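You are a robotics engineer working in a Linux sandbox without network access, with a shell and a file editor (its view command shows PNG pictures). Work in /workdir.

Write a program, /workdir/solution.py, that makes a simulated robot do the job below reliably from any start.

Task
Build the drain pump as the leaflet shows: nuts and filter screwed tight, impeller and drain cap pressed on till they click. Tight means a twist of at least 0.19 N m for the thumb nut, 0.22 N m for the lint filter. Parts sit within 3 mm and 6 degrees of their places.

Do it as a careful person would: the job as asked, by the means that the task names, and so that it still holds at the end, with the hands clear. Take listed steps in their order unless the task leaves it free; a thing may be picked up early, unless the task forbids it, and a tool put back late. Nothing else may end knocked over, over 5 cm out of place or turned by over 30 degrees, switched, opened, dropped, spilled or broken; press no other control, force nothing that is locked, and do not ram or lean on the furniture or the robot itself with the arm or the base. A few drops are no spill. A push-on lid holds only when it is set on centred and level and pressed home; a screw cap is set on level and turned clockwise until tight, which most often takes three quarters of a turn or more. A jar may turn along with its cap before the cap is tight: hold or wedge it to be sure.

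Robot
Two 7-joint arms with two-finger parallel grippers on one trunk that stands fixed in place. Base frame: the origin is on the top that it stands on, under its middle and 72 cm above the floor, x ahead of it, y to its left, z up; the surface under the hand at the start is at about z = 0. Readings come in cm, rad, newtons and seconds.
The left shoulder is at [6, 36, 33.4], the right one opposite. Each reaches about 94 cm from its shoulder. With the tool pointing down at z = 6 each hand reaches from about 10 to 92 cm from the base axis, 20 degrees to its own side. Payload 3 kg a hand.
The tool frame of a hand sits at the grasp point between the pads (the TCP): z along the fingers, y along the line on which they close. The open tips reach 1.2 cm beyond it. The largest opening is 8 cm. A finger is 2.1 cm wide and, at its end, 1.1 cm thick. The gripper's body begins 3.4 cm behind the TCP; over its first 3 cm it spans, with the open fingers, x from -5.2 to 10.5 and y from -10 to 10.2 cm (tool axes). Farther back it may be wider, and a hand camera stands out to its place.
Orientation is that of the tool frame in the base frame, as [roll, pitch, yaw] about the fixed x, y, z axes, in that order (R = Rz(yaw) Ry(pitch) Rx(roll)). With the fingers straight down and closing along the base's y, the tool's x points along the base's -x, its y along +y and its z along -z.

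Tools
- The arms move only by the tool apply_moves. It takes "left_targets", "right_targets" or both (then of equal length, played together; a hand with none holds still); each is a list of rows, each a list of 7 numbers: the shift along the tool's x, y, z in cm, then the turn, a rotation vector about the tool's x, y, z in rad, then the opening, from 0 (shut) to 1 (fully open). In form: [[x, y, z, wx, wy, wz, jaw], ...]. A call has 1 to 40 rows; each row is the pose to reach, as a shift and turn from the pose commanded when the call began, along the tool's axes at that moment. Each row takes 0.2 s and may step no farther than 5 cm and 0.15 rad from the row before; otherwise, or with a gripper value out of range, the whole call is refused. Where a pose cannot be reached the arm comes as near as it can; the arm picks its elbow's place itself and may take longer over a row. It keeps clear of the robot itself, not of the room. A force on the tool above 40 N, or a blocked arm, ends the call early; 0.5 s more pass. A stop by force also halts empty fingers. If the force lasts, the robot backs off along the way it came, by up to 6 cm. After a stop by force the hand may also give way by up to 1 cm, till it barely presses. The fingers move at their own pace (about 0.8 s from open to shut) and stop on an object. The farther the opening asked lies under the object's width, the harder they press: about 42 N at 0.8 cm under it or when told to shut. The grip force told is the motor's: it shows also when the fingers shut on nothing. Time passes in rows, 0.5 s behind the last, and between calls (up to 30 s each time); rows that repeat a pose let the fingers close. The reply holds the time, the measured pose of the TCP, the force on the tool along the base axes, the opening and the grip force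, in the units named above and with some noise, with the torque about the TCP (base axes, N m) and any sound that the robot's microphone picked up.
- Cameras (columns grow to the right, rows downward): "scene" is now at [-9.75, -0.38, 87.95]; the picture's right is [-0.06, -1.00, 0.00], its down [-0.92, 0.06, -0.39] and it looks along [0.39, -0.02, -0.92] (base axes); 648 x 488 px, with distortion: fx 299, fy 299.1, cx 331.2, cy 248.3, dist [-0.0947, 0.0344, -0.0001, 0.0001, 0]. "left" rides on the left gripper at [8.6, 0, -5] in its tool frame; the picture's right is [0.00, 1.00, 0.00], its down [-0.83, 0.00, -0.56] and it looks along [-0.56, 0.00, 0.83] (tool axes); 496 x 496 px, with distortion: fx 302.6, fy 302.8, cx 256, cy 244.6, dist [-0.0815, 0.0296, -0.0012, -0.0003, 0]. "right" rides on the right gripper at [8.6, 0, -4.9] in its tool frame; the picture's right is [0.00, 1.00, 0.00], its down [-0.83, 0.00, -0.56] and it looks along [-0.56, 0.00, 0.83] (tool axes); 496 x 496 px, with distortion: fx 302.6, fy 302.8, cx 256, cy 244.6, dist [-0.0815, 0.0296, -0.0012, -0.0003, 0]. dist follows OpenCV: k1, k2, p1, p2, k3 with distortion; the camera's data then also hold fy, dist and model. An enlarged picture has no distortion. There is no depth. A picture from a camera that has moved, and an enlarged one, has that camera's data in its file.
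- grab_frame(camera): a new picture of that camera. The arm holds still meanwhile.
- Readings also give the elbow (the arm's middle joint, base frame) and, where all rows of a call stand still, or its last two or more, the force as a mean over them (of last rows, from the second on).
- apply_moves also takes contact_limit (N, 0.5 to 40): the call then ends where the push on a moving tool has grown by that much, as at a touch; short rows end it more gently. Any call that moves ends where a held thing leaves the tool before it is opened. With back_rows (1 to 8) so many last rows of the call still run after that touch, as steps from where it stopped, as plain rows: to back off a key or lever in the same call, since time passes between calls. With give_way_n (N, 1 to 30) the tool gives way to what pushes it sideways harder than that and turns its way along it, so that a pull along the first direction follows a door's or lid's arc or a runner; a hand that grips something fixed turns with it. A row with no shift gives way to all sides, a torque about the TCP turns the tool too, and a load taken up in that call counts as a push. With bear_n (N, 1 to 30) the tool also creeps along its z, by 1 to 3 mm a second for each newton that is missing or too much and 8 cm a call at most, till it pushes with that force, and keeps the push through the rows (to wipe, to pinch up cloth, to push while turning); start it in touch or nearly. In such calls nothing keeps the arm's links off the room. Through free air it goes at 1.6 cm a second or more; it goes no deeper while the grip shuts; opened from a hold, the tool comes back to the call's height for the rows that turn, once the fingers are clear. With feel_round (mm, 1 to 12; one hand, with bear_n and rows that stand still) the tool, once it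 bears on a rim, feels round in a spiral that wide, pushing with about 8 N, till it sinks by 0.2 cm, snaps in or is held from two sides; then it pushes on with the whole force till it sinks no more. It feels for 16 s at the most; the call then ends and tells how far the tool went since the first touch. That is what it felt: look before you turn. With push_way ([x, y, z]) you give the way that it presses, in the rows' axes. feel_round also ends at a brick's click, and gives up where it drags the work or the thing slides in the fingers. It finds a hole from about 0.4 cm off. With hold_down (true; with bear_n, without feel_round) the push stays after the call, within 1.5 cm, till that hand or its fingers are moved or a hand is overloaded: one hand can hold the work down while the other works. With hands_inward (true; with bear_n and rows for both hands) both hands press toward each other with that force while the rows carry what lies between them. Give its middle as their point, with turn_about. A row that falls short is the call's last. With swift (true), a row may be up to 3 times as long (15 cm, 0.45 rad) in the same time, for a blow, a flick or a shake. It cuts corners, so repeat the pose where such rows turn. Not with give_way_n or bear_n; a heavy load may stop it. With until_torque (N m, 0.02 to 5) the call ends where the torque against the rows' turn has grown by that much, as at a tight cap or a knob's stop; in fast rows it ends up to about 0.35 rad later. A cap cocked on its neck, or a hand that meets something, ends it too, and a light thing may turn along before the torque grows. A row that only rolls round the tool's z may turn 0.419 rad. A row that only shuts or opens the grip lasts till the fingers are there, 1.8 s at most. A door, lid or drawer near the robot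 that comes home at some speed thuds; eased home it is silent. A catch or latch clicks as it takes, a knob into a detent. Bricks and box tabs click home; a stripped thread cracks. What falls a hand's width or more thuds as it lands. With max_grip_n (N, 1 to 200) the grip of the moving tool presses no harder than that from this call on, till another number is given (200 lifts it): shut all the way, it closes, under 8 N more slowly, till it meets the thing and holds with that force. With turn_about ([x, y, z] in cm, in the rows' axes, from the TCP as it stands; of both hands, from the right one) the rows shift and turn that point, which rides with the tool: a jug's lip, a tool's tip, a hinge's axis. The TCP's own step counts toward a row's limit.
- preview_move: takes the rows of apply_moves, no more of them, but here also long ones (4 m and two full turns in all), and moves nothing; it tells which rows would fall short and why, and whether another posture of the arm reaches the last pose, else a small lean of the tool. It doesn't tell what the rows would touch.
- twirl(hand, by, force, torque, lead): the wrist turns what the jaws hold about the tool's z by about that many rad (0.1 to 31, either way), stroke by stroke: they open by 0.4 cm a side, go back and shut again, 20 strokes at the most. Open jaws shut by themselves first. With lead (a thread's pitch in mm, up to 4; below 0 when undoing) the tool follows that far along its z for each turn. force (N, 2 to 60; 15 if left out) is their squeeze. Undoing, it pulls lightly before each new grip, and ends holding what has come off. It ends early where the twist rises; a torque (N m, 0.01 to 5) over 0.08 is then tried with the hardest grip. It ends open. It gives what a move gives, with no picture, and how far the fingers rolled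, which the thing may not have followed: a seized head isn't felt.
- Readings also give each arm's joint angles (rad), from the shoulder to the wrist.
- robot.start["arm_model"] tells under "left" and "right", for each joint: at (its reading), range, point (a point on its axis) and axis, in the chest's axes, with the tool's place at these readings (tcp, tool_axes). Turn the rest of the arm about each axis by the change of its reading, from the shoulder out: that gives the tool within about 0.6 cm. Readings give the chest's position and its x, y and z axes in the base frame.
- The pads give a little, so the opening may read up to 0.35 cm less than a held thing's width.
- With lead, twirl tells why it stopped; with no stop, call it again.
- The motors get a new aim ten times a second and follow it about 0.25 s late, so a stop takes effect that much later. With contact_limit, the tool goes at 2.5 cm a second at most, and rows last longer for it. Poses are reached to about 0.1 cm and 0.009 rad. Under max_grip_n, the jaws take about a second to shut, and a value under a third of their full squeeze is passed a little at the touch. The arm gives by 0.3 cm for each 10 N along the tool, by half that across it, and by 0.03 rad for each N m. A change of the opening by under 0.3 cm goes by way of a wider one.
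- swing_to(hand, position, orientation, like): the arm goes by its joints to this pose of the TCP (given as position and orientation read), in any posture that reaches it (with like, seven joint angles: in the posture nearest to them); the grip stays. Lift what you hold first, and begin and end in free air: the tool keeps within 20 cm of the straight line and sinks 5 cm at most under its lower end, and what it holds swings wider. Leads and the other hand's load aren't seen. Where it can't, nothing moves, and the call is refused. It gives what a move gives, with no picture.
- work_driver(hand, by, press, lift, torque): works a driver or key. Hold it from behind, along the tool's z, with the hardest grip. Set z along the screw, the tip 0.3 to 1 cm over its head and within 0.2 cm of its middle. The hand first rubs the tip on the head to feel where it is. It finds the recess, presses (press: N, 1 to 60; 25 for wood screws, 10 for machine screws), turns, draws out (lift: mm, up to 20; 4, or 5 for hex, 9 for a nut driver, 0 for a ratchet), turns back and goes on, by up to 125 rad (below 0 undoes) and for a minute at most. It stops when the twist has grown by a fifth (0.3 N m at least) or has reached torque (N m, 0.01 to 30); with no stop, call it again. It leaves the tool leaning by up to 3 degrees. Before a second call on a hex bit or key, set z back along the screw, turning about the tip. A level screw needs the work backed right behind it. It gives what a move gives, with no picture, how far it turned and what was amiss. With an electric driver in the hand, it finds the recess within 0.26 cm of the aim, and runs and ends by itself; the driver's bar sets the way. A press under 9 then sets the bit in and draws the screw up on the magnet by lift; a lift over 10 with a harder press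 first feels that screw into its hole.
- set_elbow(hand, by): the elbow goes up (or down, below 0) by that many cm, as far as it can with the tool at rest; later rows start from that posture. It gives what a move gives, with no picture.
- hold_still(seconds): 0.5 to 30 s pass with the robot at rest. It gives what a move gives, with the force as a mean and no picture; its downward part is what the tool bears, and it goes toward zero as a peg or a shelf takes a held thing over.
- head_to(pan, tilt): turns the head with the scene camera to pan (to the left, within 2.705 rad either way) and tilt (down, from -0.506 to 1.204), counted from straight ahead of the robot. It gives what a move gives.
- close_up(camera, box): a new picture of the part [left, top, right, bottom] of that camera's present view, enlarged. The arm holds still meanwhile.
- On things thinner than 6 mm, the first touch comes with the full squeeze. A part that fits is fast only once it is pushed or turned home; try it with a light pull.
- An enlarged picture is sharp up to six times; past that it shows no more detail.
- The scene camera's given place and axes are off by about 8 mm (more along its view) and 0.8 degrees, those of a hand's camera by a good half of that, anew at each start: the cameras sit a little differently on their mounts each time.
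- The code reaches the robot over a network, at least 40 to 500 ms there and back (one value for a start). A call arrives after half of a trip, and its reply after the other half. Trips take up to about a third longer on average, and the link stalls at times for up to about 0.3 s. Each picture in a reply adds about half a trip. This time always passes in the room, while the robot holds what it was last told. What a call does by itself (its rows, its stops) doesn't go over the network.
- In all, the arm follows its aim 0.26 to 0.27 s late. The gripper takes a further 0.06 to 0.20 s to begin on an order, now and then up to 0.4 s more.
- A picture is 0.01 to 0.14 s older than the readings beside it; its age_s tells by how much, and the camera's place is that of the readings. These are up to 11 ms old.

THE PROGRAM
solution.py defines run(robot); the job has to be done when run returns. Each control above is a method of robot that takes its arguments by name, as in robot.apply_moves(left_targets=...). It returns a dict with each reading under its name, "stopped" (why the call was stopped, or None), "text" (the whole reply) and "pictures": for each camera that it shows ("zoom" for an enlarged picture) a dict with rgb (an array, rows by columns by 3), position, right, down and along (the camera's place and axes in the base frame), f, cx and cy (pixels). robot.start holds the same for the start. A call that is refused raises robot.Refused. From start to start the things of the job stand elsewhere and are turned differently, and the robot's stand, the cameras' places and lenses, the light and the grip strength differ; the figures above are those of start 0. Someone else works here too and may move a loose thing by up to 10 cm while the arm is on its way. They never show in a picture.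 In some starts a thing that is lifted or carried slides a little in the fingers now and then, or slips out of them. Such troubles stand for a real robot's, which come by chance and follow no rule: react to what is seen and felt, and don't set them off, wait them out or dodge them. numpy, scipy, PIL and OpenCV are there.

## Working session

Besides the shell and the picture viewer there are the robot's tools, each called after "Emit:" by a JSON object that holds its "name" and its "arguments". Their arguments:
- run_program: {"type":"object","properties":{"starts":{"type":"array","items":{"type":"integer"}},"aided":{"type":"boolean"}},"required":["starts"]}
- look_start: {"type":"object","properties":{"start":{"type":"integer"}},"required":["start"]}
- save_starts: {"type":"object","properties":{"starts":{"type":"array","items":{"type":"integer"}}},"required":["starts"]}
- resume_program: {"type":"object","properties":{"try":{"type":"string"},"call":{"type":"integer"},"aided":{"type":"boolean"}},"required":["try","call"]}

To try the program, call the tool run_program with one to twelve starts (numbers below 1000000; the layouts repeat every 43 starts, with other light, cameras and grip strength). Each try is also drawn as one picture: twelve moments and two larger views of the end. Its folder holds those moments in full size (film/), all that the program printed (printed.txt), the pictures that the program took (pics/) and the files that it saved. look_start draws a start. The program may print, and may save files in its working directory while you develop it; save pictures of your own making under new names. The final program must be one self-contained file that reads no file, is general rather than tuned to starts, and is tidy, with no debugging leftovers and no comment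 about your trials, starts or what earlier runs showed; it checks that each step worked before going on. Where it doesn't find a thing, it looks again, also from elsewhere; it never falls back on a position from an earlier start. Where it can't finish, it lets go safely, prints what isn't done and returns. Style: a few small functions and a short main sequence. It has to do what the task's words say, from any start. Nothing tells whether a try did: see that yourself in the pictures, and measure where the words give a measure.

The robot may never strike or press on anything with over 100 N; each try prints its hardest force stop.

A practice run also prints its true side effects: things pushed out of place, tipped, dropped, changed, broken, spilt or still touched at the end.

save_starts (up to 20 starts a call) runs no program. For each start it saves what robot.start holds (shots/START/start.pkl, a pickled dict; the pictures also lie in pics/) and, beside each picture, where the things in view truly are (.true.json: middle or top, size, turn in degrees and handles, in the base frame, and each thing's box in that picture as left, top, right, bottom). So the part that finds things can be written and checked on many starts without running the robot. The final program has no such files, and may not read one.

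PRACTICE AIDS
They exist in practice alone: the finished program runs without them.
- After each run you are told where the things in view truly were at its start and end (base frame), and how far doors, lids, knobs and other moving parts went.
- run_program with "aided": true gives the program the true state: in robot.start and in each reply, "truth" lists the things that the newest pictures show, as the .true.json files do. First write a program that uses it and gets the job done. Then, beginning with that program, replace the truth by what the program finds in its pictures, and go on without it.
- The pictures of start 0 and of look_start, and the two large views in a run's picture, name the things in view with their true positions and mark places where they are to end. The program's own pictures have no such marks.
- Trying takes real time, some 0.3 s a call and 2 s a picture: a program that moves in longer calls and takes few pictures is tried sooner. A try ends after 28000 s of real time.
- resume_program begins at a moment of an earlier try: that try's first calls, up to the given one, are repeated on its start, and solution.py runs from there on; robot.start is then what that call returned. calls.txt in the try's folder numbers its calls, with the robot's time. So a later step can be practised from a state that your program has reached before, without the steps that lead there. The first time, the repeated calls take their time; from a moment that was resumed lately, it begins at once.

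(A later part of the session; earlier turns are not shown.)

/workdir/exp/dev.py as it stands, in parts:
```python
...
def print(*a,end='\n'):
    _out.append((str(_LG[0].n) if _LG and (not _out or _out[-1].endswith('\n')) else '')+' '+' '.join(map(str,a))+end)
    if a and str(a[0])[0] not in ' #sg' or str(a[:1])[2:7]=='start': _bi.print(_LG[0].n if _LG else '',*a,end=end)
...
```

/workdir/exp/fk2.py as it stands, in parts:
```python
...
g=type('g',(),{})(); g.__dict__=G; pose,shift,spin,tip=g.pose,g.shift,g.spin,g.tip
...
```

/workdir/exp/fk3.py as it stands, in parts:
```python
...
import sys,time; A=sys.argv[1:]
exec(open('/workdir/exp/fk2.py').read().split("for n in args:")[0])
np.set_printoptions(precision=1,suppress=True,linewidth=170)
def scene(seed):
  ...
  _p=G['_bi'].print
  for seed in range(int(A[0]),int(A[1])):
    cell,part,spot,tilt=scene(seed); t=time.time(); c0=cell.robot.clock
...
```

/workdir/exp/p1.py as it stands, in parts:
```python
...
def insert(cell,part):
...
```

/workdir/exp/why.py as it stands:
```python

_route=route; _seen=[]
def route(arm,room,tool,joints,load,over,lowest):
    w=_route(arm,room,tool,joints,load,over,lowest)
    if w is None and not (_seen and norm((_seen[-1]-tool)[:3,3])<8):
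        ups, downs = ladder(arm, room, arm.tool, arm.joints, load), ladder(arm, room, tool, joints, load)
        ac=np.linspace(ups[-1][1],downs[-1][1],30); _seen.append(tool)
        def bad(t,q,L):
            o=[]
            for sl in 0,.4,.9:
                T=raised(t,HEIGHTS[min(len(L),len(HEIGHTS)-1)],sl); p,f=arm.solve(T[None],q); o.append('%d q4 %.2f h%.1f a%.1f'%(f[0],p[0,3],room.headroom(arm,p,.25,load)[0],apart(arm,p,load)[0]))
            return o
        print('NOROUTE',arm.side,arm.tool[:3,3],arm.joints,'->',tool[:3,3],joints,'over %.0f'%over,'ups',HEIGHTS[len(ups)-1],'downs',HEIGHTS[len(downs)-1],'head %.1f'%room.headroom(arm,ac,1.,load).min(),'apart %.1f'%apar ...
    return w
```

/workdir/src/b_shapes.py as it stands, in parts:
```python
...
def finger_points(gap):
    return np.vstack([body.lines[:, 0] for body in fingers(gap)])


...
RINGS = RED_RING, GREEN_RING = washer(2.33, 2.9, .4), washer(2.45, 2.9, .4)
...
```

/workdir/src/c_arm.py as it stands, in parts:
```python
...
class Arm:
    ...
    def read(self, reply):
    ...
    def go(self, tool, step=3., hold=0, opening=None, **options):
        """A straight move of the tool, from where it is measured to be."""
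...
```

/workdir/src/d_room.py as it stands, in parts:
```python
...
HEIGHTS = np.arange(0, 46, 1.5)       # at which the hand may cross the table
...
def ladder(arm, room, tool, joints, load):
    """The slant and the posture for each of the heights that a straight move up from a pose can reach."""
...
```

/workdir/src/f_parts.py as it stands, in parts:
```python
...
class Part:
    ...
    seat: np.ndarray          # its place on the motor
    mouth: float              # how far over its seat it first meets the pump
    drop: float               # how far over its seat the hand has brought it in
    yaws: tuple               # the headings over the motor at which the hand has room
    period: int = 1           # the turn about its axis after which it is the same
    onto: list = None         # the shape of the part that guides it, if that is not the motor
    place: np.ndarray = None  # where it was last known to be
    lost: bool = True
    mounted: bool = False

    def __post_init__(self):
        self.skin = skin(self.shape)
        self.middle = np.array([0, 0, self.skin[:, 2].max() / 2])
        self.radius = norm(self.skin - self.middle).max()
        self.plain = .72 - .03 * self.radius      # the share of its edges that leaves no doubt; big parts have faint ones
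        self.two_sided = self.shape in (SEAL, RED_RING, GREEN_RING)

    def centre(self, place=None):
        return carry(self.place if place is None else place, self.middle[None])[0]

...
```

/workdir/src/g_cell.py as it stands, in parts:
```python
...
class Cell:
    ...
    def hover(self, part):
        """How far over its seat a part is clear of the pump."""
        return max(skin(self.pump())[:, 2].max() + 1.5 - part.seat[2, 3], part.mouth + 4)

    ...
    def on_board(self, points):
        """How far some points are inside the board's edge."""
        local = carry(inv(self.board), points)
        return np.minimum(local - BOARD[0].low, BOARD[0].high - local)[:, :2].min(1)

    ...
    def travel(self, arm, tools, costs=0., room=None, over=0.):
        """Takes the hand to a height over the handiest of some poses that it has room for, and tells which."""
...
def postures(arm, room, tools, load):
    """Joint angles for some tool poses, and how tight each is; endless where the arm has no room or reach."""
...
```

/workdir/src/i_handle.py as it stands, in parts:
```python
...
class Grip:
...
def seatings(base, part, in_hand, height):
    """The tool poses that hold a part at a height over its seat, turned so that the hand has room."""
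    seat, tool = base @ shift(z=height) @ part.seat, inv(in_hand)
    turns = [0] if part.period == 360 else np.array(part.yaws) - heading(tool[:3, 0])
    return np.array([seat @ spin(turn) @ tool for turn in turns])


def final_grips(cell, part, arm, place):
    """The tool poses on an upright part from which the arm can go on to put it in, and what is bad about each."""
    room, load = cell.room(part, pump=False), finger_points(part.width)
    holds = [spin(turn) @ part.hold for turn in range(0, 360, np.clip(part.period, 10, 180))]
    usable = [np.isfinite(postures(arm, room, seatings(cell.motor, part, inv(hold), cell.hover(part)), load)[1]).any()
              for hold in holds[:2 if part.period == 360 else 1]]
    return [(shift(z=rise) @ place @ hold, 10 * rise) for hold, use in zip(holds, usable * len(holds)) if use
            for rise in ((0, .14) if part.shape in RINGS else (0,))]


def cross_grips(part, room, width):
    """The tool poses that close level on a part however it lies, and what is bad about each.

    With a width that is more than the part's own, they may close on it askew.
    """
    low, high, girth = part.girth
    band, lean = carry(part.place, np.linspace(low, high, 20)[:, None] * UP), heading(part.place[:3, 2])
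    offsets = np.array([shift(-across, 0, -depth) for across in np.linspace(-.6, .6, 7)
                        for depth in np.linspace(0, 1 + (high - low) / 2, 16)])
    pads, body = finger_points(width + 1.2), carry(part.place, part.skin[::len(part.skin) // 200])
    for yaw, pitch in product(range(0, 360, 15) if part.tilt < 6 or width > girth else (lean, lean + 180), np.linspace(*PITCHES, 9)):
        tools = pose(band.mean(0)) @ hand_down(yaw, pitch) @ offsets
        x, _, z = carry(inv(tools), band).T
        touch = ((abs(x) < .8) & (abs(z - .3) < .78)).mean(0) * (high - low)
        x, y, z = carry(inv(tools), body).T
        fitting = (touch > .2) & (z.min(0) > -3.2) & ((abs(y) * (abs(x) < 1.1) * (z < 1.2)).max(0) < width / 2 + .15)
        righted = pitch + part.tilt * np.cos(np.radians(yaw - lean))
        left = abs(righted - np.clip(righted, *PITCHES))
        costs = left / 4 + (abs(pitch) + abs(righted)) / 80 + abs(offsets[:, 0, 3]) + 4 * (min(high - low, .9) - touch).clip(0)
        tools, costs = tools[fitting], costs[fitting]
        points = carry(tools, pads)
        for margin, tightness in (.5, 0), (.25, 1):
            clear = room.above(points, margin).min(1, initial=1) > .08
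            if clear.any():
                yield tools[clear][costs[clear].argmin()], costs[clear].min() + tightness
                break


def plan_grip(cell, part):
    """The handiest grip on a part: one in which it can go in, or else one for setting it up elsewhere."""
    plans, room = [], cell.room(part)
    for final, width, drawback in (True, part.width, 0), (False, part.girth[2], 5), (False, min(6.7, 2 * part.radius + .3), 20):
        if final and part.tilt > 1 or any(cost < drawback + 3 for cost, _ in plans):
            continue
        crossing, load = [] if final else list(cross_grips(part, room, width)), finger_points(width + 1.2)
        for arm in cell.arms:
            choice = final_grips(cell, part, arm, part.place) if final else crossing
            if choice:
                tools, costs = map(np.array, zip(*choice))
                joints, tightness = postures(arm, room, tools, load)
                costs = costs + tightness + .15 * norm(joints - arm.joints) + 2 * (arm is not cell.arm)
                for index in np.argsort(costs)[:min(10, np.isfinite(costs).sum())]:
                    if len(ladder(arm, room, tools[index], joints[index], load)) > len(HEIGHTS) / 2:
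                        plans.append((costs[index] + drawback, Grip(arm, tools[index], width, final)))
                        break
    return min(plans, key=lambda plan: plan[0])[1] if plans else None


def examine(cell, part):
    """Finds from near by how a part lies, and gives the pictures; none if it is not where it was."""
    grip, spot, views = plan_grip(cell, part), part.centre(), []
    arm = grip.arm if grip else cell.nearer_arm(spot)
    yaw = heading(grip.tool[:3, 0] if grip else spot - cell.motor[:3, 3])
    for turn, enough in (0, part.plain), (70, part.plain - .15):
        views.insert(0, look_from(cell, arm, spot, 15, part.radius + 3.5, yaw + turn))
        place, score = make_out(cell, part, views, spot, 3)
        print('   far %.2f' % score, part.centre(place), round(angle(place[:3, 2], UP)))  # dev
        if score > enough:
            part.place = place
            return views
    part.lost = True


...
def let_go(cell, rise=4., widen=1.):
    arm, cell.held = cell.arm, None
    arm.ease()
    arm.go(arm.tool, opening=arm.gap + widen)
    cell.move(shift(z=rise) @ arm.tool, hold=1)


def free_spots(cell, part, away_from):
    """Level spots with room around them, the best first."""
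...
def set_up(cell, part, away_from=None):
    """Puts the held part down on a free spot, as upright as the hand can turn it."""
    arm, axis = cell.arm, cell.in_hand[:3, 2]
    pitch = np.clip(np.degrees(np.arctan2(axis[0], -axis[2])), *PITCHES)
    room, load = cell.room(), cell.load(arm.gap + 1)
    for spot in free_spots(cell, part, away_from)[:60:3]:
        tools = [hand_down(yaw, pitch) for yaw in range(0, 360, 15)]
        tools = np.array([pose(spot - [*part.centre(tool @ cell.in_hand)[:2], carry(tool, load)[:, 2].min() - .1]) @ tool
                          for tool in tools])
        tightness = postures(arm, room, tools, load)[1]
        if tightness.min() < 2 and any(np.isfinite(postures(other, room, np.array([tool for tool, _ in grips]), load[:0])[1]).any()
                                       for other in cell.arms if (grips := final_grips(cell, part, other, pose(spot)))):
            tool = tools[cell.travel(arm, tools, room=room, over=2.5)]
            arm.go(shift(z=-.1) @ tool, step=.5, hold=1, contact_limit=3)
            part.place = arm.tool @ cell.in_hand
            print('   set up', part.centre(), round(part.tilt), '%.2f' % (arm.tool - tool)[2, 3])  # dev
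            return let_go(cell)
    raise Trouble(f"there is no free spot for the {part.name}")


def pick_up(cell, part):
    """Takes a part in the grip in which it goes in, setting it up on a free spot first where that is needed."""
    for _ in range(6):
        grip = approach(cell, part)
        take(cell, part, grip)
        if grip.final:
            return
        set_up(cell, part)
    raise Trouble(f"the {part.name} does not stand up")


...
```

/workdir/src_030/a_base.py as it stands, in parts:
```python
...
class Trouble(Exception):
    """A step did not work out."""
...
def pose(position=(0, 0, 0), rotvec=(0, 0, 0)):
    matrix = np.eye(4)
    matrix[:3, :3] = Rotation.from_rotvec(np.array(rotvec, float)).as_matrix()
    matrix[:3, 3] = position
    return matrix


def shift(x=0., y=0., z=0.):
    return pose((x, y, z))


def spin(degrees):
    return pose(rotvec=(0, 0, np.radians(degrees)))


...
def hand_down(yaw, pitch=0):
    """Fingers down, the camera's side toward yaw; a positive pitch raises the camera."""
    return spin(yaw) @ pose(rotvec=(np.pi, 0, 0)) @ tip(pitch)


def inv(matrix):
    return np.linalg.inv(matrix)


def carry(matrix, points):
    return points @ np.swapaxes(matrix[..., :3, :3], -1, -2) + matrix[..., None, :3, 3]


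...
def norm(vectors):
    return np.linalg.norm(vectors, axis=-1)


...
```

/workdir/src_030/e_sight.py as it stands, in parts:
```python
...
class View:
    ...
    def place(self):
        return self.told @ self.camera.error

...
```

```bash
cd /workdir; python3 - <<'E'
import sys,re; sys.path.insert(0,'/workdir/exp'); from sub import sub
s=open('src/i_handle.py').read()
a,b=s.index('def final_grips('),s.index('def cross_grips(')
s=s[:a]+'''def final_holds(cell, part):
    """For each arm, the tool poses on a part with which it can put that in, each with how much worse than the best it is."""
    room, load, holds = cell.room(part, pump=False), finger_points(part.width), {arm: [] for arm in cell.arms}
    for arm, turn in product(cell.arms, range(0, 360, np.clip(part.period, 10, 180))):
        hold = spin(turn) @ part.hold
        if turn == 0 or part.period == 360:
            tightness = postures(arm, room, seatings(cell.motor, part, inv(hold), cell.hover(part)), load)[1].min()
        holds[arm] += [(shift(z=rise) @ hold, tightness + 8 * rise) for rise in ((0, .2) if part.shape in RINGS else (0,))]
    best = min(cost for arm in cell.arms for _, cost in holds[arm])
    return {arm: [(hold, 2 * (cost - best)) for hold, cost in holds[arm] if cost < np.inf] for arm in cell.arms}


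def handiest(cell, arm, choice, room, load):
    """The cost of the best of some tool poses that the arm can come down to, and that pose; each comes with its own cost."""
    if choice:
        tools, costs = map(np.array, zip(*choice))
        joints, tightness = postures(arm, room, tools, load)
        costs = costs + tightness + .15 * norm(joints - arm.joints)
        for index in np.argsort(costs)[:min(10, np.isfinite(costs).sum())]:
            if len(ladder(arm, room, tools[index], joints[index], load)) > len(HEIGHTS) / 2:
                return costs[index], tools[index]
    return np.inf, None


'''+s[b:]
a,b=s.index('    plans, room = [], cell.room(part)'),s.index('def examine(')
s=s[:a]+'''    best, grip, room = np.inf, None, cell.room(part)
    for final, width, drawback in ((True, part.width, 0), (False, part.girth[2], 5 + 3 * part.moves),
                                   (False, min(6.7, 2 * part.radius + .3), 30)):
        if best < drawback + 2 or final and part.tilt > 1:
            continue
        if final:
            choices = {arm: [(part.place @ hold, cost) for hold, cost in holds] for arm, holds in final_holds(cell, part).items()}
        else:
            choices = dict.fromkeys(cell.arms, list(cross_grips(part, room, width)))
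        for arm, choice in choices.items():
            cost, tool = handiest(cell, arm, choice, room, finger_points(width + 1.2))
            if (cost := cost + drawback + 1.5 * (arm is not cell.arm)) < best:
                best, grip = cost, Grip(arm, tool, width, final)
    return grip


'''+s[b:]
a,b=s.index('    room, load = cell.room(), cell.load(arm.gap + 1)'),s.index('def pick_up(')
s=s[:a]+'''    room, load, holds, plans = cell.room(), cell.load(arm.gap + 1), final_holds(cell, part), []
    for spot in free_spots(cell, part, away_from)[:75:3]:
        tools = [hand_down(yaw, pitch) for yaw in range(0, 360, 15)]
        tools = [pose(spot - [*part.centre(tool @ cell.in_hand)[:2], carry(tool, load)[:, 2].min() - .1]) @ tool for tool in tools]
        cost = handiest(cell, arm, [(tool, 0) for tool in tools], room, load)[0] + .1 * len(plans)
        if cost < np.inf:
            cost += min(handiest(cell, other, [(pose(spot) @ hold, fit) for hold, fit in holds[other]], room,
                                 finger_points(part.width + 1.2))[0] for other in cell.arms).clip(None, 30)
            plans.append((cost, tools))
        if cost < 2.5 + .4 * len(plans):
            break
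    if not plans:
        raise Trouble(f"there is no free spot for the {part.name}")
    tools = min(plans, key=lambda plan: plan[0])[1]
    tool = tools[cell.travel(arm, tools, room=room, over=2.5)]
    arm.go(shift(z=-.15) @ tool, step=.4, hold=1, contact_limit=3)
    part.place, part.moves = arm.tool @ cell.in_hand, part.moves + 1
    print('   set up', part.centre(), round(part.tilt), '%.2f' % (arm.tool - tool)[2, 3])  # dev
    let_go(cell)


'''+s[b:]
s=s.replace("for other in cell.arms).clip(None, 30)","for other in cell.arms)").replace("            plans.append((cost, tools))","            plans.append((min(cost, 99), tools))")
open('src/i_handle.py','w').write(s)
sub('i_handle.py',("(abs(z - .3) < .78)","(abs(z - .35) < .8)"))
sub('f_parts.py',("    mounted: bool = False\n","    mounted: bool = False\n    moves: int = 0            # how often it has been put down elsewhere\n"))
E
./mk.sh exp/nolim.py exp/why.py; export OMP_NUM_THREADS=1; sed -i 's/for seed in range(int(A\[0\]),int(A\[1\])):/for seed in (map(int,A[0].split(",")) if "," in A[0] else range(int(A[0]),int(A[1]))):/' exp/fk3.py
(timeout 560 python3 -u exp/fk3.py 16,18,19,22,33,42,43 0 > /tmp/f1.txt 2>&1 &  timeout 560 python3 -u exp/fk3.py 81,83,89,90,114,1,5 0 > /tmp/f2.txt 2>&1; wait); cat /tmp/f1.txt /tmp/f2.txt | cut -c1-250 | head -40
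```

```text
16 FAIL the left nut does not stand up left nut [11.9 25.5] rel [-13.6  28.5] r12 t 180 az-26 6 150s 54s ['right cross 165', 'right cross -60', 'right cross -60', 'right cross -60', 'right cross -60', 'right cross -60']
18 ok red seal [28.6 27. ] rel [-1.9 15. ] r24 t 0 az-161 1 42s 5s 
19 ok red seal [33.5  5.6] rel [ 3.  13.6] r41 t 0 az168 1 41s 4s 
22 ok red seal [53.5 38.7] rel [23.  26.7] r48 t 0 az-13 2 88s 26s 
33 ok red seal [26.4 31.5] rel [-4.1 19.5] r21 t 0 az170 1 46s 10s 
42 FAIL there is no room for the fingers at the green seal green seal [53.  21.8] rel [27.5 19.8] r49 t 0 az0 0 11s 21s []
43 ok right nut [20.7 16.1] rel [-4.8 19.1] r25 t 180 az14 3 109s 21s 
81 ok red seal [25.2 16.9] rel [-0.3 14.9] r27 t 0 az-15 1 44s 5s 
83 ok impeller [12.9 21.8] rel [-17.6   9.8] r16 t 0 az101 2 69s 15s 
89 ok left nut [23.8 50.4] rel [-6.7 38.4] r23 t 180 az-74 3 111s 19s 
90 ok red seal [16.4 -2.8] rel [-14.1  15.2] r35 t 0 az-134 1 44s 12s 
114 FAIL there is no room for the fingers at the green seal green seal [24.6 49.7] rel [-5.9 37.7] r23 t 0 az0 0 7s 20s []
1 ok housing [ 51.9 -30. ] rel [ 26.4 -27. ] r46 t 0 az89 2 88s 12s 
5 ok green seal [49.6  8.2] rel [19.1 26.2] r52 t 0 az-90 2 71s 29s 
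```

```bash
cd /workdir; export OMP_NUM_THREADS=1; python3 exp/fk3.py 16, 0 v | grep -E "near|set up" | cut -c1-120 & cat > /tmp/b.py <<'E'
import sys; sys.argv=['x','0','0']; exec(open('/workdir/exp/fk3.py').read().split("if __name__")[0])
for seed in 42,114:
    cell,part,spot,tilt=scene(seed); room=cell.room(part); print(part.place[:3,3],cell.on_board(spot[None]),cell.leaflet[:3,3])
    ch=list(g.cross_grips(part,room,5.8)); print(len(ch))
    H=g.final_holds(cell,part)
    for arm in cell.arms:
        T=np.array([part.place@h for h,c in H[arm]]).reshape(-1,4,4); print(arm.side,len(T),len(T) and np.isfinite(g.postures(arm,room,T,g.finger_points(7))[1]).sum(), len(ch) and np.isfinite(g.postures(arm,room,np.array([t for t,c in ch]),g.finger_points(7))[1]).sum())
E
python3 /tmp/b.py; wait
```

```text
[53.  21.8  0. ] [-13.] [57.1 -6.4  0. ]
24
left 72 0 0
right 72 0 0
[24.6 49.7  0. ] [-6.7] [61.7  2.1  0. ]
24
left 72 0 0
right 72 0 0
24    near 1.00 1.00 [11.9 25.5  1.2] 180 right cross 165
32    set up [28.  12.   2.5] 113 -0.15
41    near 1.00 1.00 [28.  12.   2.1] 70 right cross -60
49    set up [28.  12.   2.2] 56 -0.15
58    near 1.00 1.00 [28.  12.   2.1] 70 right cross -60
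66    set up [28.  12.   2.2] 56 -0.15
75    near 1.00 1.00 [28.  12.   2.1] 70 right cross -60
83    set up [28.  12.   2.2] 56 -0.15
92    near 1.00 1.00 [28.  12.   2.1] 70 right cross -60
100    set up [28.  12.   2.2] 56 -0.15
109    near 1.00 1.00 [28.  12.   2.1] 70 right cross -60
117    set up [28.  12.   2.2] 56 -0.15Traceback (most recent call last):
  File "/workdir/exp/fk3.py", line 24, in <module>
    for seed in (map(int,A[0].split(",")) if "," in A[0] else range(int(A[0]),int(A[1]))):
                 ^^^^^^^^^^^^^^^^^^^^^^^^^^^^^^^^^^^^^^^^^^^^^^^^^^^^^^^^^^^^^^^^^^^^^^^
ValueError: invalid literal for int() with base 10: ''
```

```bash
cd /workdir && wc -l src/*.py && cat mk.sh && cat exp/dev.py && ls runs | tail -5
```

```text
   77 src/a_base.py
  172 src/b_shapes.py
  119 src/c_arm.py
   92 src/d_room.py
  186 src/e_sight.py
   70 src/f_parts.py
  131 src/g_cell.py
  233 src/h_find.py
  248 src/i_handle.py
  203 src/j_fit.py
   57 src/k_main.py
 1588 total
#!/bin/sh
# mk.sh [files between the source and the dev harness]
cd /workdir; cat src/[a-y]_*.py "$@" exp/dev.py > solution.py


# ---- dev only: logs every call and reply, checkpoints, resume
import pickle as _pk, time as _tm, traceback as _tb, base64 as _b64, zlib as _zl, builtins as _bi
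class _Log:
    def __init__(s,robot):
        s._r=robot; s.clock=0; s.start=robot.start; s.Refused=robot.Refused; s.n=0; s.reading=robot.start
        if _RESUME:
            s.start=dict(_RESUME['start']); s.start['pictures']={k:dict(v,rgb=np.zeros((488,648,3) if k=='scene' else (496,496,3),np.uint8)) for k,v in s.start['pictures'].items()}; s.n=_RESUME['n']; s.reading=_RESUME['reading']
        s.log=[('start',{},s._strip(s.start))]
    def _strip(s,r):
        r=dict(r)
        if 'pictures' in r: r['pictures']={k:{a:b for a,b in v.items() if a!='rgb'} for k,v in r['pictures'].items()}
        return r
    def __getattr__(s,n):
        def call(**kw):
            if s.clock>LIMIT: raise TimeoutError
            try: r=getattr(s._r,n)(**kw)
            except s.Refused as e: s.n+=1; s.log.append((n,kw,{'refused':str(e)})); raise
            s.n+=1; s.log.append((n,kw,s._strip(r))); s.last=r
            if 'clock' in r: s.clock=r['clock']; s.reading=s._strip(r)
            return r
        return call
    def note(s,*a): s.log.append(('note',a,{}))
_RESUME=_pk.loads(_zl.decompress(_b64.b64decode(_STATE))) if '_STATE' in globals() else None
def _state(cell):
    return dict(n=cell.robot.n,reading=cell.robot.reading,motor=cell.motor,board=cell.board,leaflet=cell.leaflet,arm=cell.arm and cell.arm.side,
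        parts=[(p.place,p.mounted,p.lost) for p in cell.parts],errors=[c.error for c in[*cell.cameras.values(),cell.scene]],mounts=[c.mount for c in[*cell.cameras.values(),cell.scene]],openings=[a.opening for a in cell.arms],
        held=cell.held and cell.parts.index(cell.held),in_hand=cell.in_hand)
def _restore(cell,S):
    cell.motor,cell.board,cell.leaflet,cell.in_hand=S['motor'],S['board'],S['leaflet'],S['in_hand']; cell.held=None if S['held'] is None else cell.parts[S['held']]
    for p,(a,b,c) in zip(cell.parts,S['parts']): p.place,p.mounted,p.lost=a,b,c
    for c,e,m in zip([*cell.cameras.values(),cell.scene],S['errors'],S['mounts']): c.error,c.mount=e,m
    for a,o in zip(cell.arms,S['openings']):
        a.opening=o; a.read(S['reading'])
        if a.side==S['arm']: cell.arm=a
def checkpoint(cell,name): cell.robot.note('state',name,_state(cell)); print('#',cell.robot.n,name,'t',cell.robot.clock)
def rel(cell,P):
    Q=inv(cell.motor)@P; return '%s t%.1f'%(Q[:3,3],angle(Q[:3,2],UP))
def why(r): return (r['stopped'] or '')[:200].split('): ')[-1].split('; the comm')[0][:60]
SKIP=globals().get('SKIP',()); GO_ON=globals().get('GO_ON',True); LIMIT=globals().get('LIMIT',1700)
_out=[]
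def print(*a,end='\n'):
    _out.append((str(_LG[0].n) if _LG and (not _out or _out[-1].endswith('\n')) else '')+' '+' '.join(map(str,a))+end)
    if a and str(a[0])[0] not in ' #sg' or str(a[:1])[2:7]=='start': _bi.print(_LG[0].n if _LG else '',*a,end=end)
_LG=[]
_prepare,_install,_run=prepare,install,run
def prepare(cell):
    if _RESUME: _restore(cell,_RESUME)
    else: _prepare(cell)
def install(cell,part):
    if not part.mounted:
        checkpoint(cell,part.name)
        try: _install(cell,part)
        except Missing as e:
            if not GO_ON: raise
            print('FAILED',e); cell.held=None
def run(robot):
    np.set_printoptions(precision=2,suppress=True,linewidth=170)
    lg=_Log(robot); t=_tm.time(); _LG.append(lg)
    try: _run(lg)
    except Exception: print(_tb.format_exc()[-500:])
    _pk.dump(lg.log,open('log.pkl','wb')); print('calls',lg.n,'clock',lg.clock,'real',round(_tm.time()-t),'cpu',round(_tm.process_time())); open('out.txt','w').write(''.join(_out))
030_start47
030_start52
030_start53
030_start57
030_start62
```

```bash
cd /workdir && cat src/a_base.py src/b_shapes.py src/c_arm.py
```

```text
"""Builds the drain pump as its leaflet shows.  Lengths are in cm, poses are 4 x 4 matrices."""
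from contextlib import contextmanager
from copy import copy
from dataclasses import dataclass
from itertools import product

import cv2
import numpy as np
from scipy import ndimage, optimize
from scipy.spatial.transform import Rotation

UP = np.array([0., 0., 1.])
PITCHES = (-28, 48)           # how far the hand can lean while its fingertips are at the table
NUT_TWIST, FILTER_TWIST = .26, .3         # N m, safely over the 0.19 and 0.22 that count as tight


class Trouble(Exception):
    """A step did not work out."""


class Missing(Exception):
    """A part cannot be found at all."""


# ---------------------------------------------------------------- poses

def pose(position=(0, 0, 0), rotvec=(0, 0, 0)):
    matrix = np.eye(4)
    matrix[:3, :3] = Rotation.from_rotvec(np.array(rotvec, float)).as_matrix()
    matrix[:3, 3] = position
    return matrix


def shift(x=0., y=0., z=0.):
    return pose((x, y, z))


def spin(degrees):
    return pose(rotvec=(0, 0, np.radians(degrees)))


def tip(degrees):
    return pose(rotvec=(0, np.radians(degrees), 0))


def hand_down(yaw, pitch=0):
    """Fingers down, the camera's side toward yaw; a positive pitch raises the camera."""
    return spin(yaw) @ pose(rotvec=(np.pi, 0, 0)) @ tip(pitch)


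def inv(matrix):
    return np.linalg.inv(matrix)


def carry(matrix, points):
    return points @ np.swapaxes(matrix[..., :3, :3], -1, -2) + matrix[..., None, :3, 3]


def rotvec(matrix):
    return Rotation.from_matrix(matrix[..., :3, :3]).as_rotvec()


def norm(vectors):
    return np.linalg.norm(vectors, axis=-1)


def unit(vectors):
    return vectors / (norm(vectors)[..., None] + 1e-12)


def angle(a, b):
    return np.degrees(np.arccos(np.clip(unit(np.asarray(a)) @ unit(np.asarray(b)), -1, 1)))


def heading(vector):
    return np.degrees(np.arctan2(vector[1], vector[0]))


# ---------------------------------------------------------------- shapes

class Body:
    """What all solids have: a place, a box around them, and points on their skin."""

    def moved(self, matrix):
        body = copy(self)
        body.place, body.skin = matrix @ self.place, carry(matrix, self.skin)
        return body

    def crossing(self, points, eye):
        """The rays from the points to the eye, and where they enter and leave the box."""
        local = carry(inv(self.place), np.vstack([points, eye]))
        start, way = local[:-1], unit(local[-1] - local[:-1]) + 1e-9
        ends = (self.low + .015 - start) / way, (self.high - .015 - start) / way
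        return start, way, np.minimum(*ends).max(1).clip(.05), np.maximum(*ends).min(1).clip(None, norm(eye - points))


class Turned(Body):
    """A body of revolution, given by its closed outline of (radius, height) corners."""
    GRAIN = .01

    def __init__(self, outline, place=np.eye(4), smooth=()):
        self.outline, self.place = np.array(outline, float), place
        (radius, top), foot = self.outline.max(0), self.outline[:, 1].min()
        self.low, self.high = np.array([-radius, -radius, foot]), np.array([radius, radius, top])
        self.corner = np.array([0, foot]) - 3 * self.GRAIN
        cells = np.round((self.outline - self.corner) / self.GRAIN).astype(np.int32)
        section = cv2.fillPoly(np.zeros(cells.max(0)[::-1] + 4, np.uint8), [cells], 1)
        section[:, :3] = section[:, 3:4]
        self.section = cv2.erode(section, np.ones((5, 5))) > 0
        self.sides = list(zip(self.outline, np.roll(self.outline, -1, 0)))
        rims = [(index, self.circle(*corner)) for index, corner in enumerate(self.outline) if corner[0] > 0]
        self.rims = np.vstack([rim for _, rim in rims])
        corners = np.concatenate([[index] * len(rim) for index, rim in rims])
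        normals = (np.roll(self.outline, -1, 0) - self.outline)[:, ::-1] * (1, -1)
        self.faces = normals[[corners - 1, corners]]
        self.sharp = ~np.isin(corners, smooth)
        self.skin = carry(place, np.vstack([self.circle(*corner)[:, 0] for a, b in self.sides
                                            for corner in np.linspace(a, b, int(norm(b - a) / .3) + 2)]))

    @staticmethod
    def circle(radius, height):
        around = np.linspace(0, 2 * np.pi, int(12 + 16 * radius), endpoint=False)
        cos, sin, flat = np.cos(around), np.sin(around), 0 * around
        return np.stack([np.c_[radius * cos, radius * sin, flat + height], np.c_[-sin, cos, flat]], 1)

    def edges(self, eye):
        """Points and directions of the rims, and of the flanks as seen from the eye."""
        x, y, z = carry(inv(self.place), eye[None])[0]
        sight = (x, y, z) - self.rims[:, 0]
        facing = (self.faces * np.c_[(sight[:, :2] * unit(self.rims[:, 0, :2])).sum(1), sight[:, 2]]).sum(2)
        found = [self.rims[self.sharp | (facing.prod(0) < 0)]]
        for (r0, z0), (r1, z1) in self.sides:
            if z1 - z0 > .25 and r0 > 0:
                grazing = (r0 + (r1 - r0) * (z - z0) / (z1 - z0)) / (np.hypot(x, y) + 1e-6)
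                for side in (1, -1) if abs(grazing) < 1 else ():
                    around = np.arctan2(y, x) + side * np.arccos(grazing)
                    ends = [(r * np.cos(around), r * np.sin(around), h) for r, h in ((r0, z0), (r1, z1))]
                    found.append(line(*np.array(ends)))
        return placed(self.place, np.vstack(found))

    def hides(self, points, eye):
        start, way, enter, leave = self.crossing(points, eye)
        hit = leave > enter
        along = enter[hit, None] + (leave - enter)[hit, None] * np.linspace(0, 1, 26) ** 1.5
        x, y, z = start[hit].T[..., None] + way[hit].T[..., None] * along
        hit[hit] = lookup(self.section, (z - self.corner[1]) / self.GRAIN, (np.hypot(x, y) - self.corner[0]) / self.GRAIN).any(1)
        return hit


class Block(Body):
    """A box between two corners."""

    def __init__(self, low, high, place=np.eye(4), step=.3):
        self.low, self.high, self.place = np.minimum(low, high), np.maximum(low, high), place
        corners = np.stack(np.meshgrid(*zip(self.low, self.high)), -1).reshape(-1, 3)
        self.lines = np.vstack([line(a, b) for a in corners for b in corners if (a < b).sum() == 1 > (a > b).sum()])
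        ticks = [np.linspace(a, b, int((b - a) / step) + 2) for a, b in zip(self.low, self.high)]
        grid = np.stack(np.meshgrid(*ticks), -1).reshape(-1, 3)
        self.skin = carry(place, grid[((grid == self.low) | (grid == self.high)).any(1)])

    def edges(self, eye):
        return placed(self.place, self.lines)

    def hides(self, points, eye):
        _, _, enter, leave = self.crossing(points, eye)
        return leave > enter


def line(start, end):
    count = int(min(norm(end - start) / .3, 24)) + 1
    points = start + (end - start) * ((np.arange(count) + .5) / count)[:, None]
    return np.stack([points, np.tile(unit(end - start), (count, 1))], 1)


def placed(matrix, edges):
    return np.stack([carry(matrix, edges[:, 0]), edges[:, 1] @ matrix[:3, :3].T], 1)


def lookup(table, row, column):
    return table[np.clip(row + .5, 0, len(table) - 1).astype(int), np.clip(column + .5, 0, table.shape[1] - 1).astype(int)]


def skin(shape):
    return np.vstack([body.skin for body in shape])


def moved(shape, matrix):
    return [body.moved(matrix) for body in shape]


def ball(centre, radius):
    heights = np.linspace(-1, 1, 400)
    around, girth = 2.4 * np.arange(400), np.sqrt(1 - heights ** 2)
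    return centre + radius * np.c_[girth * np.cos(around), girth * np.sin(around), heights]


def pipe(azimuth, height, radius, length):
    return Turned([(radius - .22, 2.4), (radius, 2.4), (radius, length - .5), (radius + .1, length - .5),
                   (radius, length), (radius - .22, length)], shift(z=height) @ spin(azimuth) @ tip(90), (0, 1, 2))


def washer(bore, radius, height, bevel=.08):
    return [Turned([(bore + bevel, 0), (radius - bevel, 0), (radius, bevel), (radius, height - bevel), (radius - bevel, height),
                    (bore + bevel, height), (bore, height - bevel), (bore, bevel)], smooth=range(8))]


def fingers(gap):
    return [Block((-1.02, side * gap / 2, -.6), (1.02, side * (gap / 2 + 1.45), 1.2)) for side in (1, -1)] + [
        Block((-1.05, side * (gap / 2 + .3), -3.4), (1.05, side * (gap / 2 + 2.65), -.6)) for side in (1, -1)]


def finger_points(gap):
    return np.vstack([body.lines[:, 0] for body in fingers(gap)])


# Each shape has its z along its axis and its origin in the middle of its foot.
ROD, NIPPLE = 4.6, np.array([-3.31, -3.31, 3.35])
MOTOR = [Turned([(1.045, 3), (1.5, 3), (1.5, 5.4), (3.1, 5.4), (3.1, 6.2), (2.25, 6.2), (2.25, 6.95), (2.1, 7.1),
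                 (1.85, 7.1), (1.85, 6.2), (1.16, 6.2), (1.045, 6.08)], smooth=(0, 1, 2, 3)),
         Block((-4.8, -8, 0), (7.2, 8, 1))] + [
    Turned([(0, 6.2), (.3, 6.2), (.3, 15.2), (.2, 15.32), (0, 15.32)], shift(y=y), (1,)) for y in (ROD, -ROD)]
COILS = [Block((2.8, -4.4, 1), (6.6, 4.4, 6)), Block((-2.4, -2.8, 1), (2.8, 2.8, 5.4)), Block((-.9, -5.4, 5.4), (.9, 5.4, 6.15))]
BOARD = [Block((-10.5, -31, -1), (14.5, 31, 0), step=.24)]
RAILS = [Block((x - 3.25, y + side - .3, 0), (x + 3.25, y + side + .3, .8), step=.2)
         for x, y in ((3, 21.5), (10.4, 25)) for side in (1.1, -1.1)]
CUP = [Turned([(1.05, 0), (1.5, 0), (1.5, 1), (1.05, 1)], shift(9.1, 12.45))]
LEAFLET = [Block((0, -21, 0), (.1, 21, 28.2), shift(-9.65) @ tip(20), .24)]
ROTOR = [Turned([(0, 0), (.81, 0), (.96, .15), (.96, 3.2), (.4, 3.2), (.4, 6.88), (.3, 6.98), (0, 6.98)])]
BEARING = [Turned([(.55, 0), (.89, 0), (.99, .1), (.99, .6), (1.4, .6), (1.4, 1.6), (.44, 1.6), (.44, .13)])]
SEAL = [Turned([(.53, 0), (1.02, 0), (1.1, .08), (1.1, .83), (1.02, .91), (.53, .91), (.445, .83), (.445, .08)])]
IMPELLER = [Turned([(.5, 0), (1.9, 0), (1.9, .2), (.85, .25), (.85, 1.6), (.6, 1.9), (0, 1.9), (0, 1.5), (.4, 1.5), (.4, .1)],
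                   smooth=(3, 4, 8))] + [Block((.85, -.1, .2), (1.87, .1, 1.3), spin(a)) for a in (0, 90, 180, 270)]
RINGS = RED_RING, GREEN_RING = washer(2.33, 2.9, .4), washer(2.45, 2.9, .4)
HOUSING = [Turned([(2.3, 0), (2.9, 0), (2.9, 7.5), (2.25, 7.5), (2.25, 7.97), (2.1, 8.12), (2.1, 7.1), (2.3, 7.1)], smooth=(4, 7)),
           pipe(132, 4.03, 1.45, 5.66), pipe(9.6, 2.38, 1.05, 5.25),
           Turned([(0, -1.4), (.48, -1.4), (.48, -.25), (.7, -.25), (.7, 0), (.48, 0), (.48, .9), (.38, 1), (0, 1)],
                  pose(NIPPLE), (1,))] + [
    body for side in (1, -1) for body in (Block((-1, side * 2.7, 6.7), (1, side * 5.6, 7.48)),
                                          Turned([(.38, 7.49), (.39, 7.5)], shift(y=side * ROD), (1,)))]
NUT = [Turned([(.34, 0), (.74, 0), (.74, 1.2), (1.21, 1.2), (1.21, 2.4), (.34, 2.4)])]
FILTER = [Turned([(0, 0), (1.85, 0), (1.85, 3.69), (2.9, 3.69), (2.9, 4.6), (2.75, 4.75), (0, 4.75)]),
          Block((-2.18, -.62, 4.75), (2.18, .62, 7.19))]
CAP = [Turned([(.53, 0), (.89, 0), (.89, 1.7), (.72, 2), (0, 2), (0, 1.5), (.5, 1.5)], smooth=(2, 6))]

# The right hand without its fingers, in the tool frame; the left one is its mirror image.
HAND = np.vstack([ball((0, 5.45, -7.95), 5.65), ball((0, -5.4, -8.25), 5.25)] + [Block(*corners, step=.9).skin for corners in (
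    ((-3.15, -10.2, -10), (3.15, 10.2, -3.4)), ((-5.2, -1.6, -8.5), (-3, 1.6, -4.5)), ((3, -.7, -10), (8.5, .7, -7.4)))] + [
    Block((-1.15, -1.15, -2.45), (1.15, 1.15, 0), shift(8.6, 0, -5) @ tip(-34), .9).skin])


# ---------------------------------------------------------------- arms

class Arm:
    """One arm: its readings, its kinematics and its moves."""

    def __init__(self, robot, side):
        self.robot, self.side = robot, side
        model = robot.start["arm_model"][side]
        chest = np.array(robot.start["chest position"])
        self.rest, self.limits = np.array(model["at"]), np.array(model["range"])
        self.pivots, self.axes = np.array(model["point"]) + chest, unit(np.array(model["axis"]))
        self.screws = np.zeros((7, 4, 4))
        self.screws[:, :3, :3] = np.cross(np.eye(3), self.axes[:, None])
        self.screws[:, :3, 3] = np.cross(self.pivots, self.axes)
        self.rest_tool = pose(model["tcp"] + chest, rotvec(np.array(model["tool_axes"]).T))
        self.outward = 1 if side == "left" else -1
        self.opening, self.clicked = 8., False
        self.shunned = []         # tool poses that it has tried in vain
        self.read(robot.start)

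    def read(self, reply):
        self.tool = pose(reply[self.side + "_position"])
        self.tool[:3, :3] = Rotation.from_euler("xyz", reply[self.side + "_orientation"]).as_matrix()
        self.joints = np.array(reply[self.side + "_joint angles"])
        self.gap, self.push = reply[self.side + "_finger_gap"], reply[self.side + "_force"][2]
        heard = str(reply.get("heard"))
        self.clicked = (self.clicked or "snap" in heard) and "pop" not in heard
        return reply

    def chain(self, joints):
        """Tool poses, pivots and axes for an array of postures."""
        frame, frames = np.eye(4), []
        for screw, turn in zip(self.screws, (joints - self.rest).T[..., None, None]):
            frame = frame @ (np.eye(4) + np.sin(turn) * screw + (1 - np.cos(turn)) * (screw @ screw))
            frames.append(frame)
        frames = np.stack(frames, 1)
        axes = frames[..., :3, :3] @ self.axes[..., None]
        return frame @ self.rest_tool, carry(frames, self.pivots[:, None])[:, :, 0], axes[..., 0]

    def links(self):
        """Points along the middle of the arm, from its foot to its tool."""
        corners = np.vstack([self.pivots[0] * (1, 1, 0), self.chain(self.joints[None])[1][0], self.tool[:3, 3]])
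        return np.vstack(np.linspace(corners[:-1], corners[1:], 8))

    def bulk(self, joints, load, every=1):
        """For each posture, points on the skin of the hand and its load, and points inside forearm and wrist."""
        tools, pivots, axes = self.chain(joints)
        elbow, wrist, aside = pivots[:, 3], pivots[:, 5], -8.2 * self.outward * axes[:, 5]
        links = [np.linspace(elbow, wrist, 7, axis=1), np.linspace(wrist + aside, (elbow + wrist + aside) / 2, 3, axis=1),
                 carry(tools, np.array([[0, 0, -15], [0, 0, -21]]))]
        return carry(tools, np.vstack([HAND * [1, -self.outward, 1], load])[::every]), np.concatenate(links, 1)

    def solve(self, tools, like=None, swivel=0.):
        """Postures for an array of tool poses, elbow up or like some given ones, and which the arm can take."""
        joints = np.zeros((len(tools), 7)) + ([0, .2, swivel, 2, 0, 1.1, -.8] if like is None else like)
        if like is None:
            away = tools[:, :3, 3] - 20 * tools[:, :3, 2] - self.pivots[0]
            joints[:, 0] = np.arctan2(away[:, 1], away[:, 0]) * self.axes[0, 2] - swivel
            joints[:, 6] += (rotvec(tools @ inv(self.chain(joints)[0])) * self.chain(joints)[2][:, 6]).sum(1)
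        wanted, stiffness = joints.copy(), np.array([0, 0, 8, 0, 4, 0, 0])
        for ease in np.r_[[1.] * 10, .1, .01, .001, .001]:
            now, pivots, axes = self.chain(joints)
            error = np.c_[tools[:, :3, 3] - now[:, :3, 3], 30 * rotvec(tools @ inv(now))]
            slope = np.concatenate([np.cross(axes, now[:, None, :3, 3] - pivots), 30 * axes], 2)
            pull = slope @ error[..., None] + (ease * stiffness * (wanted - joints))[..., None]
            step = np.linalg.solve(slope @ slope.transpose(0, 2, 1) + np.diag(1 + ease * stiffness), pull)[..., 0]
            joints += np.clip(step, -.4, .4)
        low, high = self.limits.T + np.outer([1, -1], [.08, .08, .08, .55, .08, .08, .25] if like is None else [0, 0, 0, .3, 0, 0, 0])
        high[3] = self.limits[3, 1] - .05
        if like is None:
            joints[:, 6] = (joints[:, 6] - low[6]) % (2 * np.pi) + low[6]
        return joints, ((joints > low) & (joints < high)).all(1) & (norm(error) < .3)

    def swing(self, joints, tool=None):
        """Goes by the joints, in pieces that are short enough to keep to the planned way."""
        postures = np.linspace(self.joints, joints, int(abs(joints - self.joints)[:4].max()) + 2)[1:]
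        goals = self.chain(postures)[0]
        for goal, posture in zip(goals if tool is None else [*goals[:-1], tool], postures):
            reply = self.read(self.robot.swing_to(hand=self.side, position=goal[:3, 3].tolist(), like=posture.tolist(),
                                                  orientation=Rotation.from_matrix(goal[:3, :3]).as_euler("xyz").tolist()))
            if reply["stopped"]:
                break
        return reply

    def go(self, tool, step=3., hold=0, opening=None, **options):
        """A straight move of the tool, from where it is measured to be."""
        self.opening = self.opening if opening is None else min(opening, 8)
        way = inv(self.tool) @ tool
        way = np.r_[way[:3, 3], rotvec(way)]
        count = int(max(norm(way[:3]) / step, norm(way[3:]) / .12)) + 1
        parts = np.minimum(np.arange(1, count + hold + 1) / count, 1)[:40]
        return self.play(np.outer(parts, way).tolist(), **options)

    def play(self, rows, **options):
        return self.read(self.robot.apply_moves(**{self.side + "_targets": [[*row, self.opening / 8] for row in rows]}, **options))

    def bear(self, force, rows=3, **options):
        """Presses straight down with a force."""
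        return self.play([[0] * 6] * rows, bear_n=force, push_way=(-self.tool[2, :3]).tolist(), **options)

    def roll(self, turn, step, **options):
        """Turns the tool about its own axis, clockwise as seen from the wrist."""
        turns = np.linspace(0, turn, int(abs(turn) / step) + 2)[1:41]
        return self.play([[0] * 5 + [float(part)] for part in turns], **options)

    def roll_left(self):
        """How far the wrist can still turn clockwise."""
        sense = np.sign(self.axes[6] @ self.rest_tool[:3, 2])
        return ((self.limits[6] - self.joints[6]) * sense).max() - .3

    def ease(self):
        """Takes back most of a push, without pulling at what the fingers hold."""
        if self.push > 4:
            self.go(shift(z=.02 * self.push) @ self.tool)

    def lifted(self, rise):
        """The tool's pose higher up; where the arm is folded tight, farther out as well."""
        return raised(self.tool, self.tool[2, 3] + rise, .6 * (self.joints[3] > 2.82))
```

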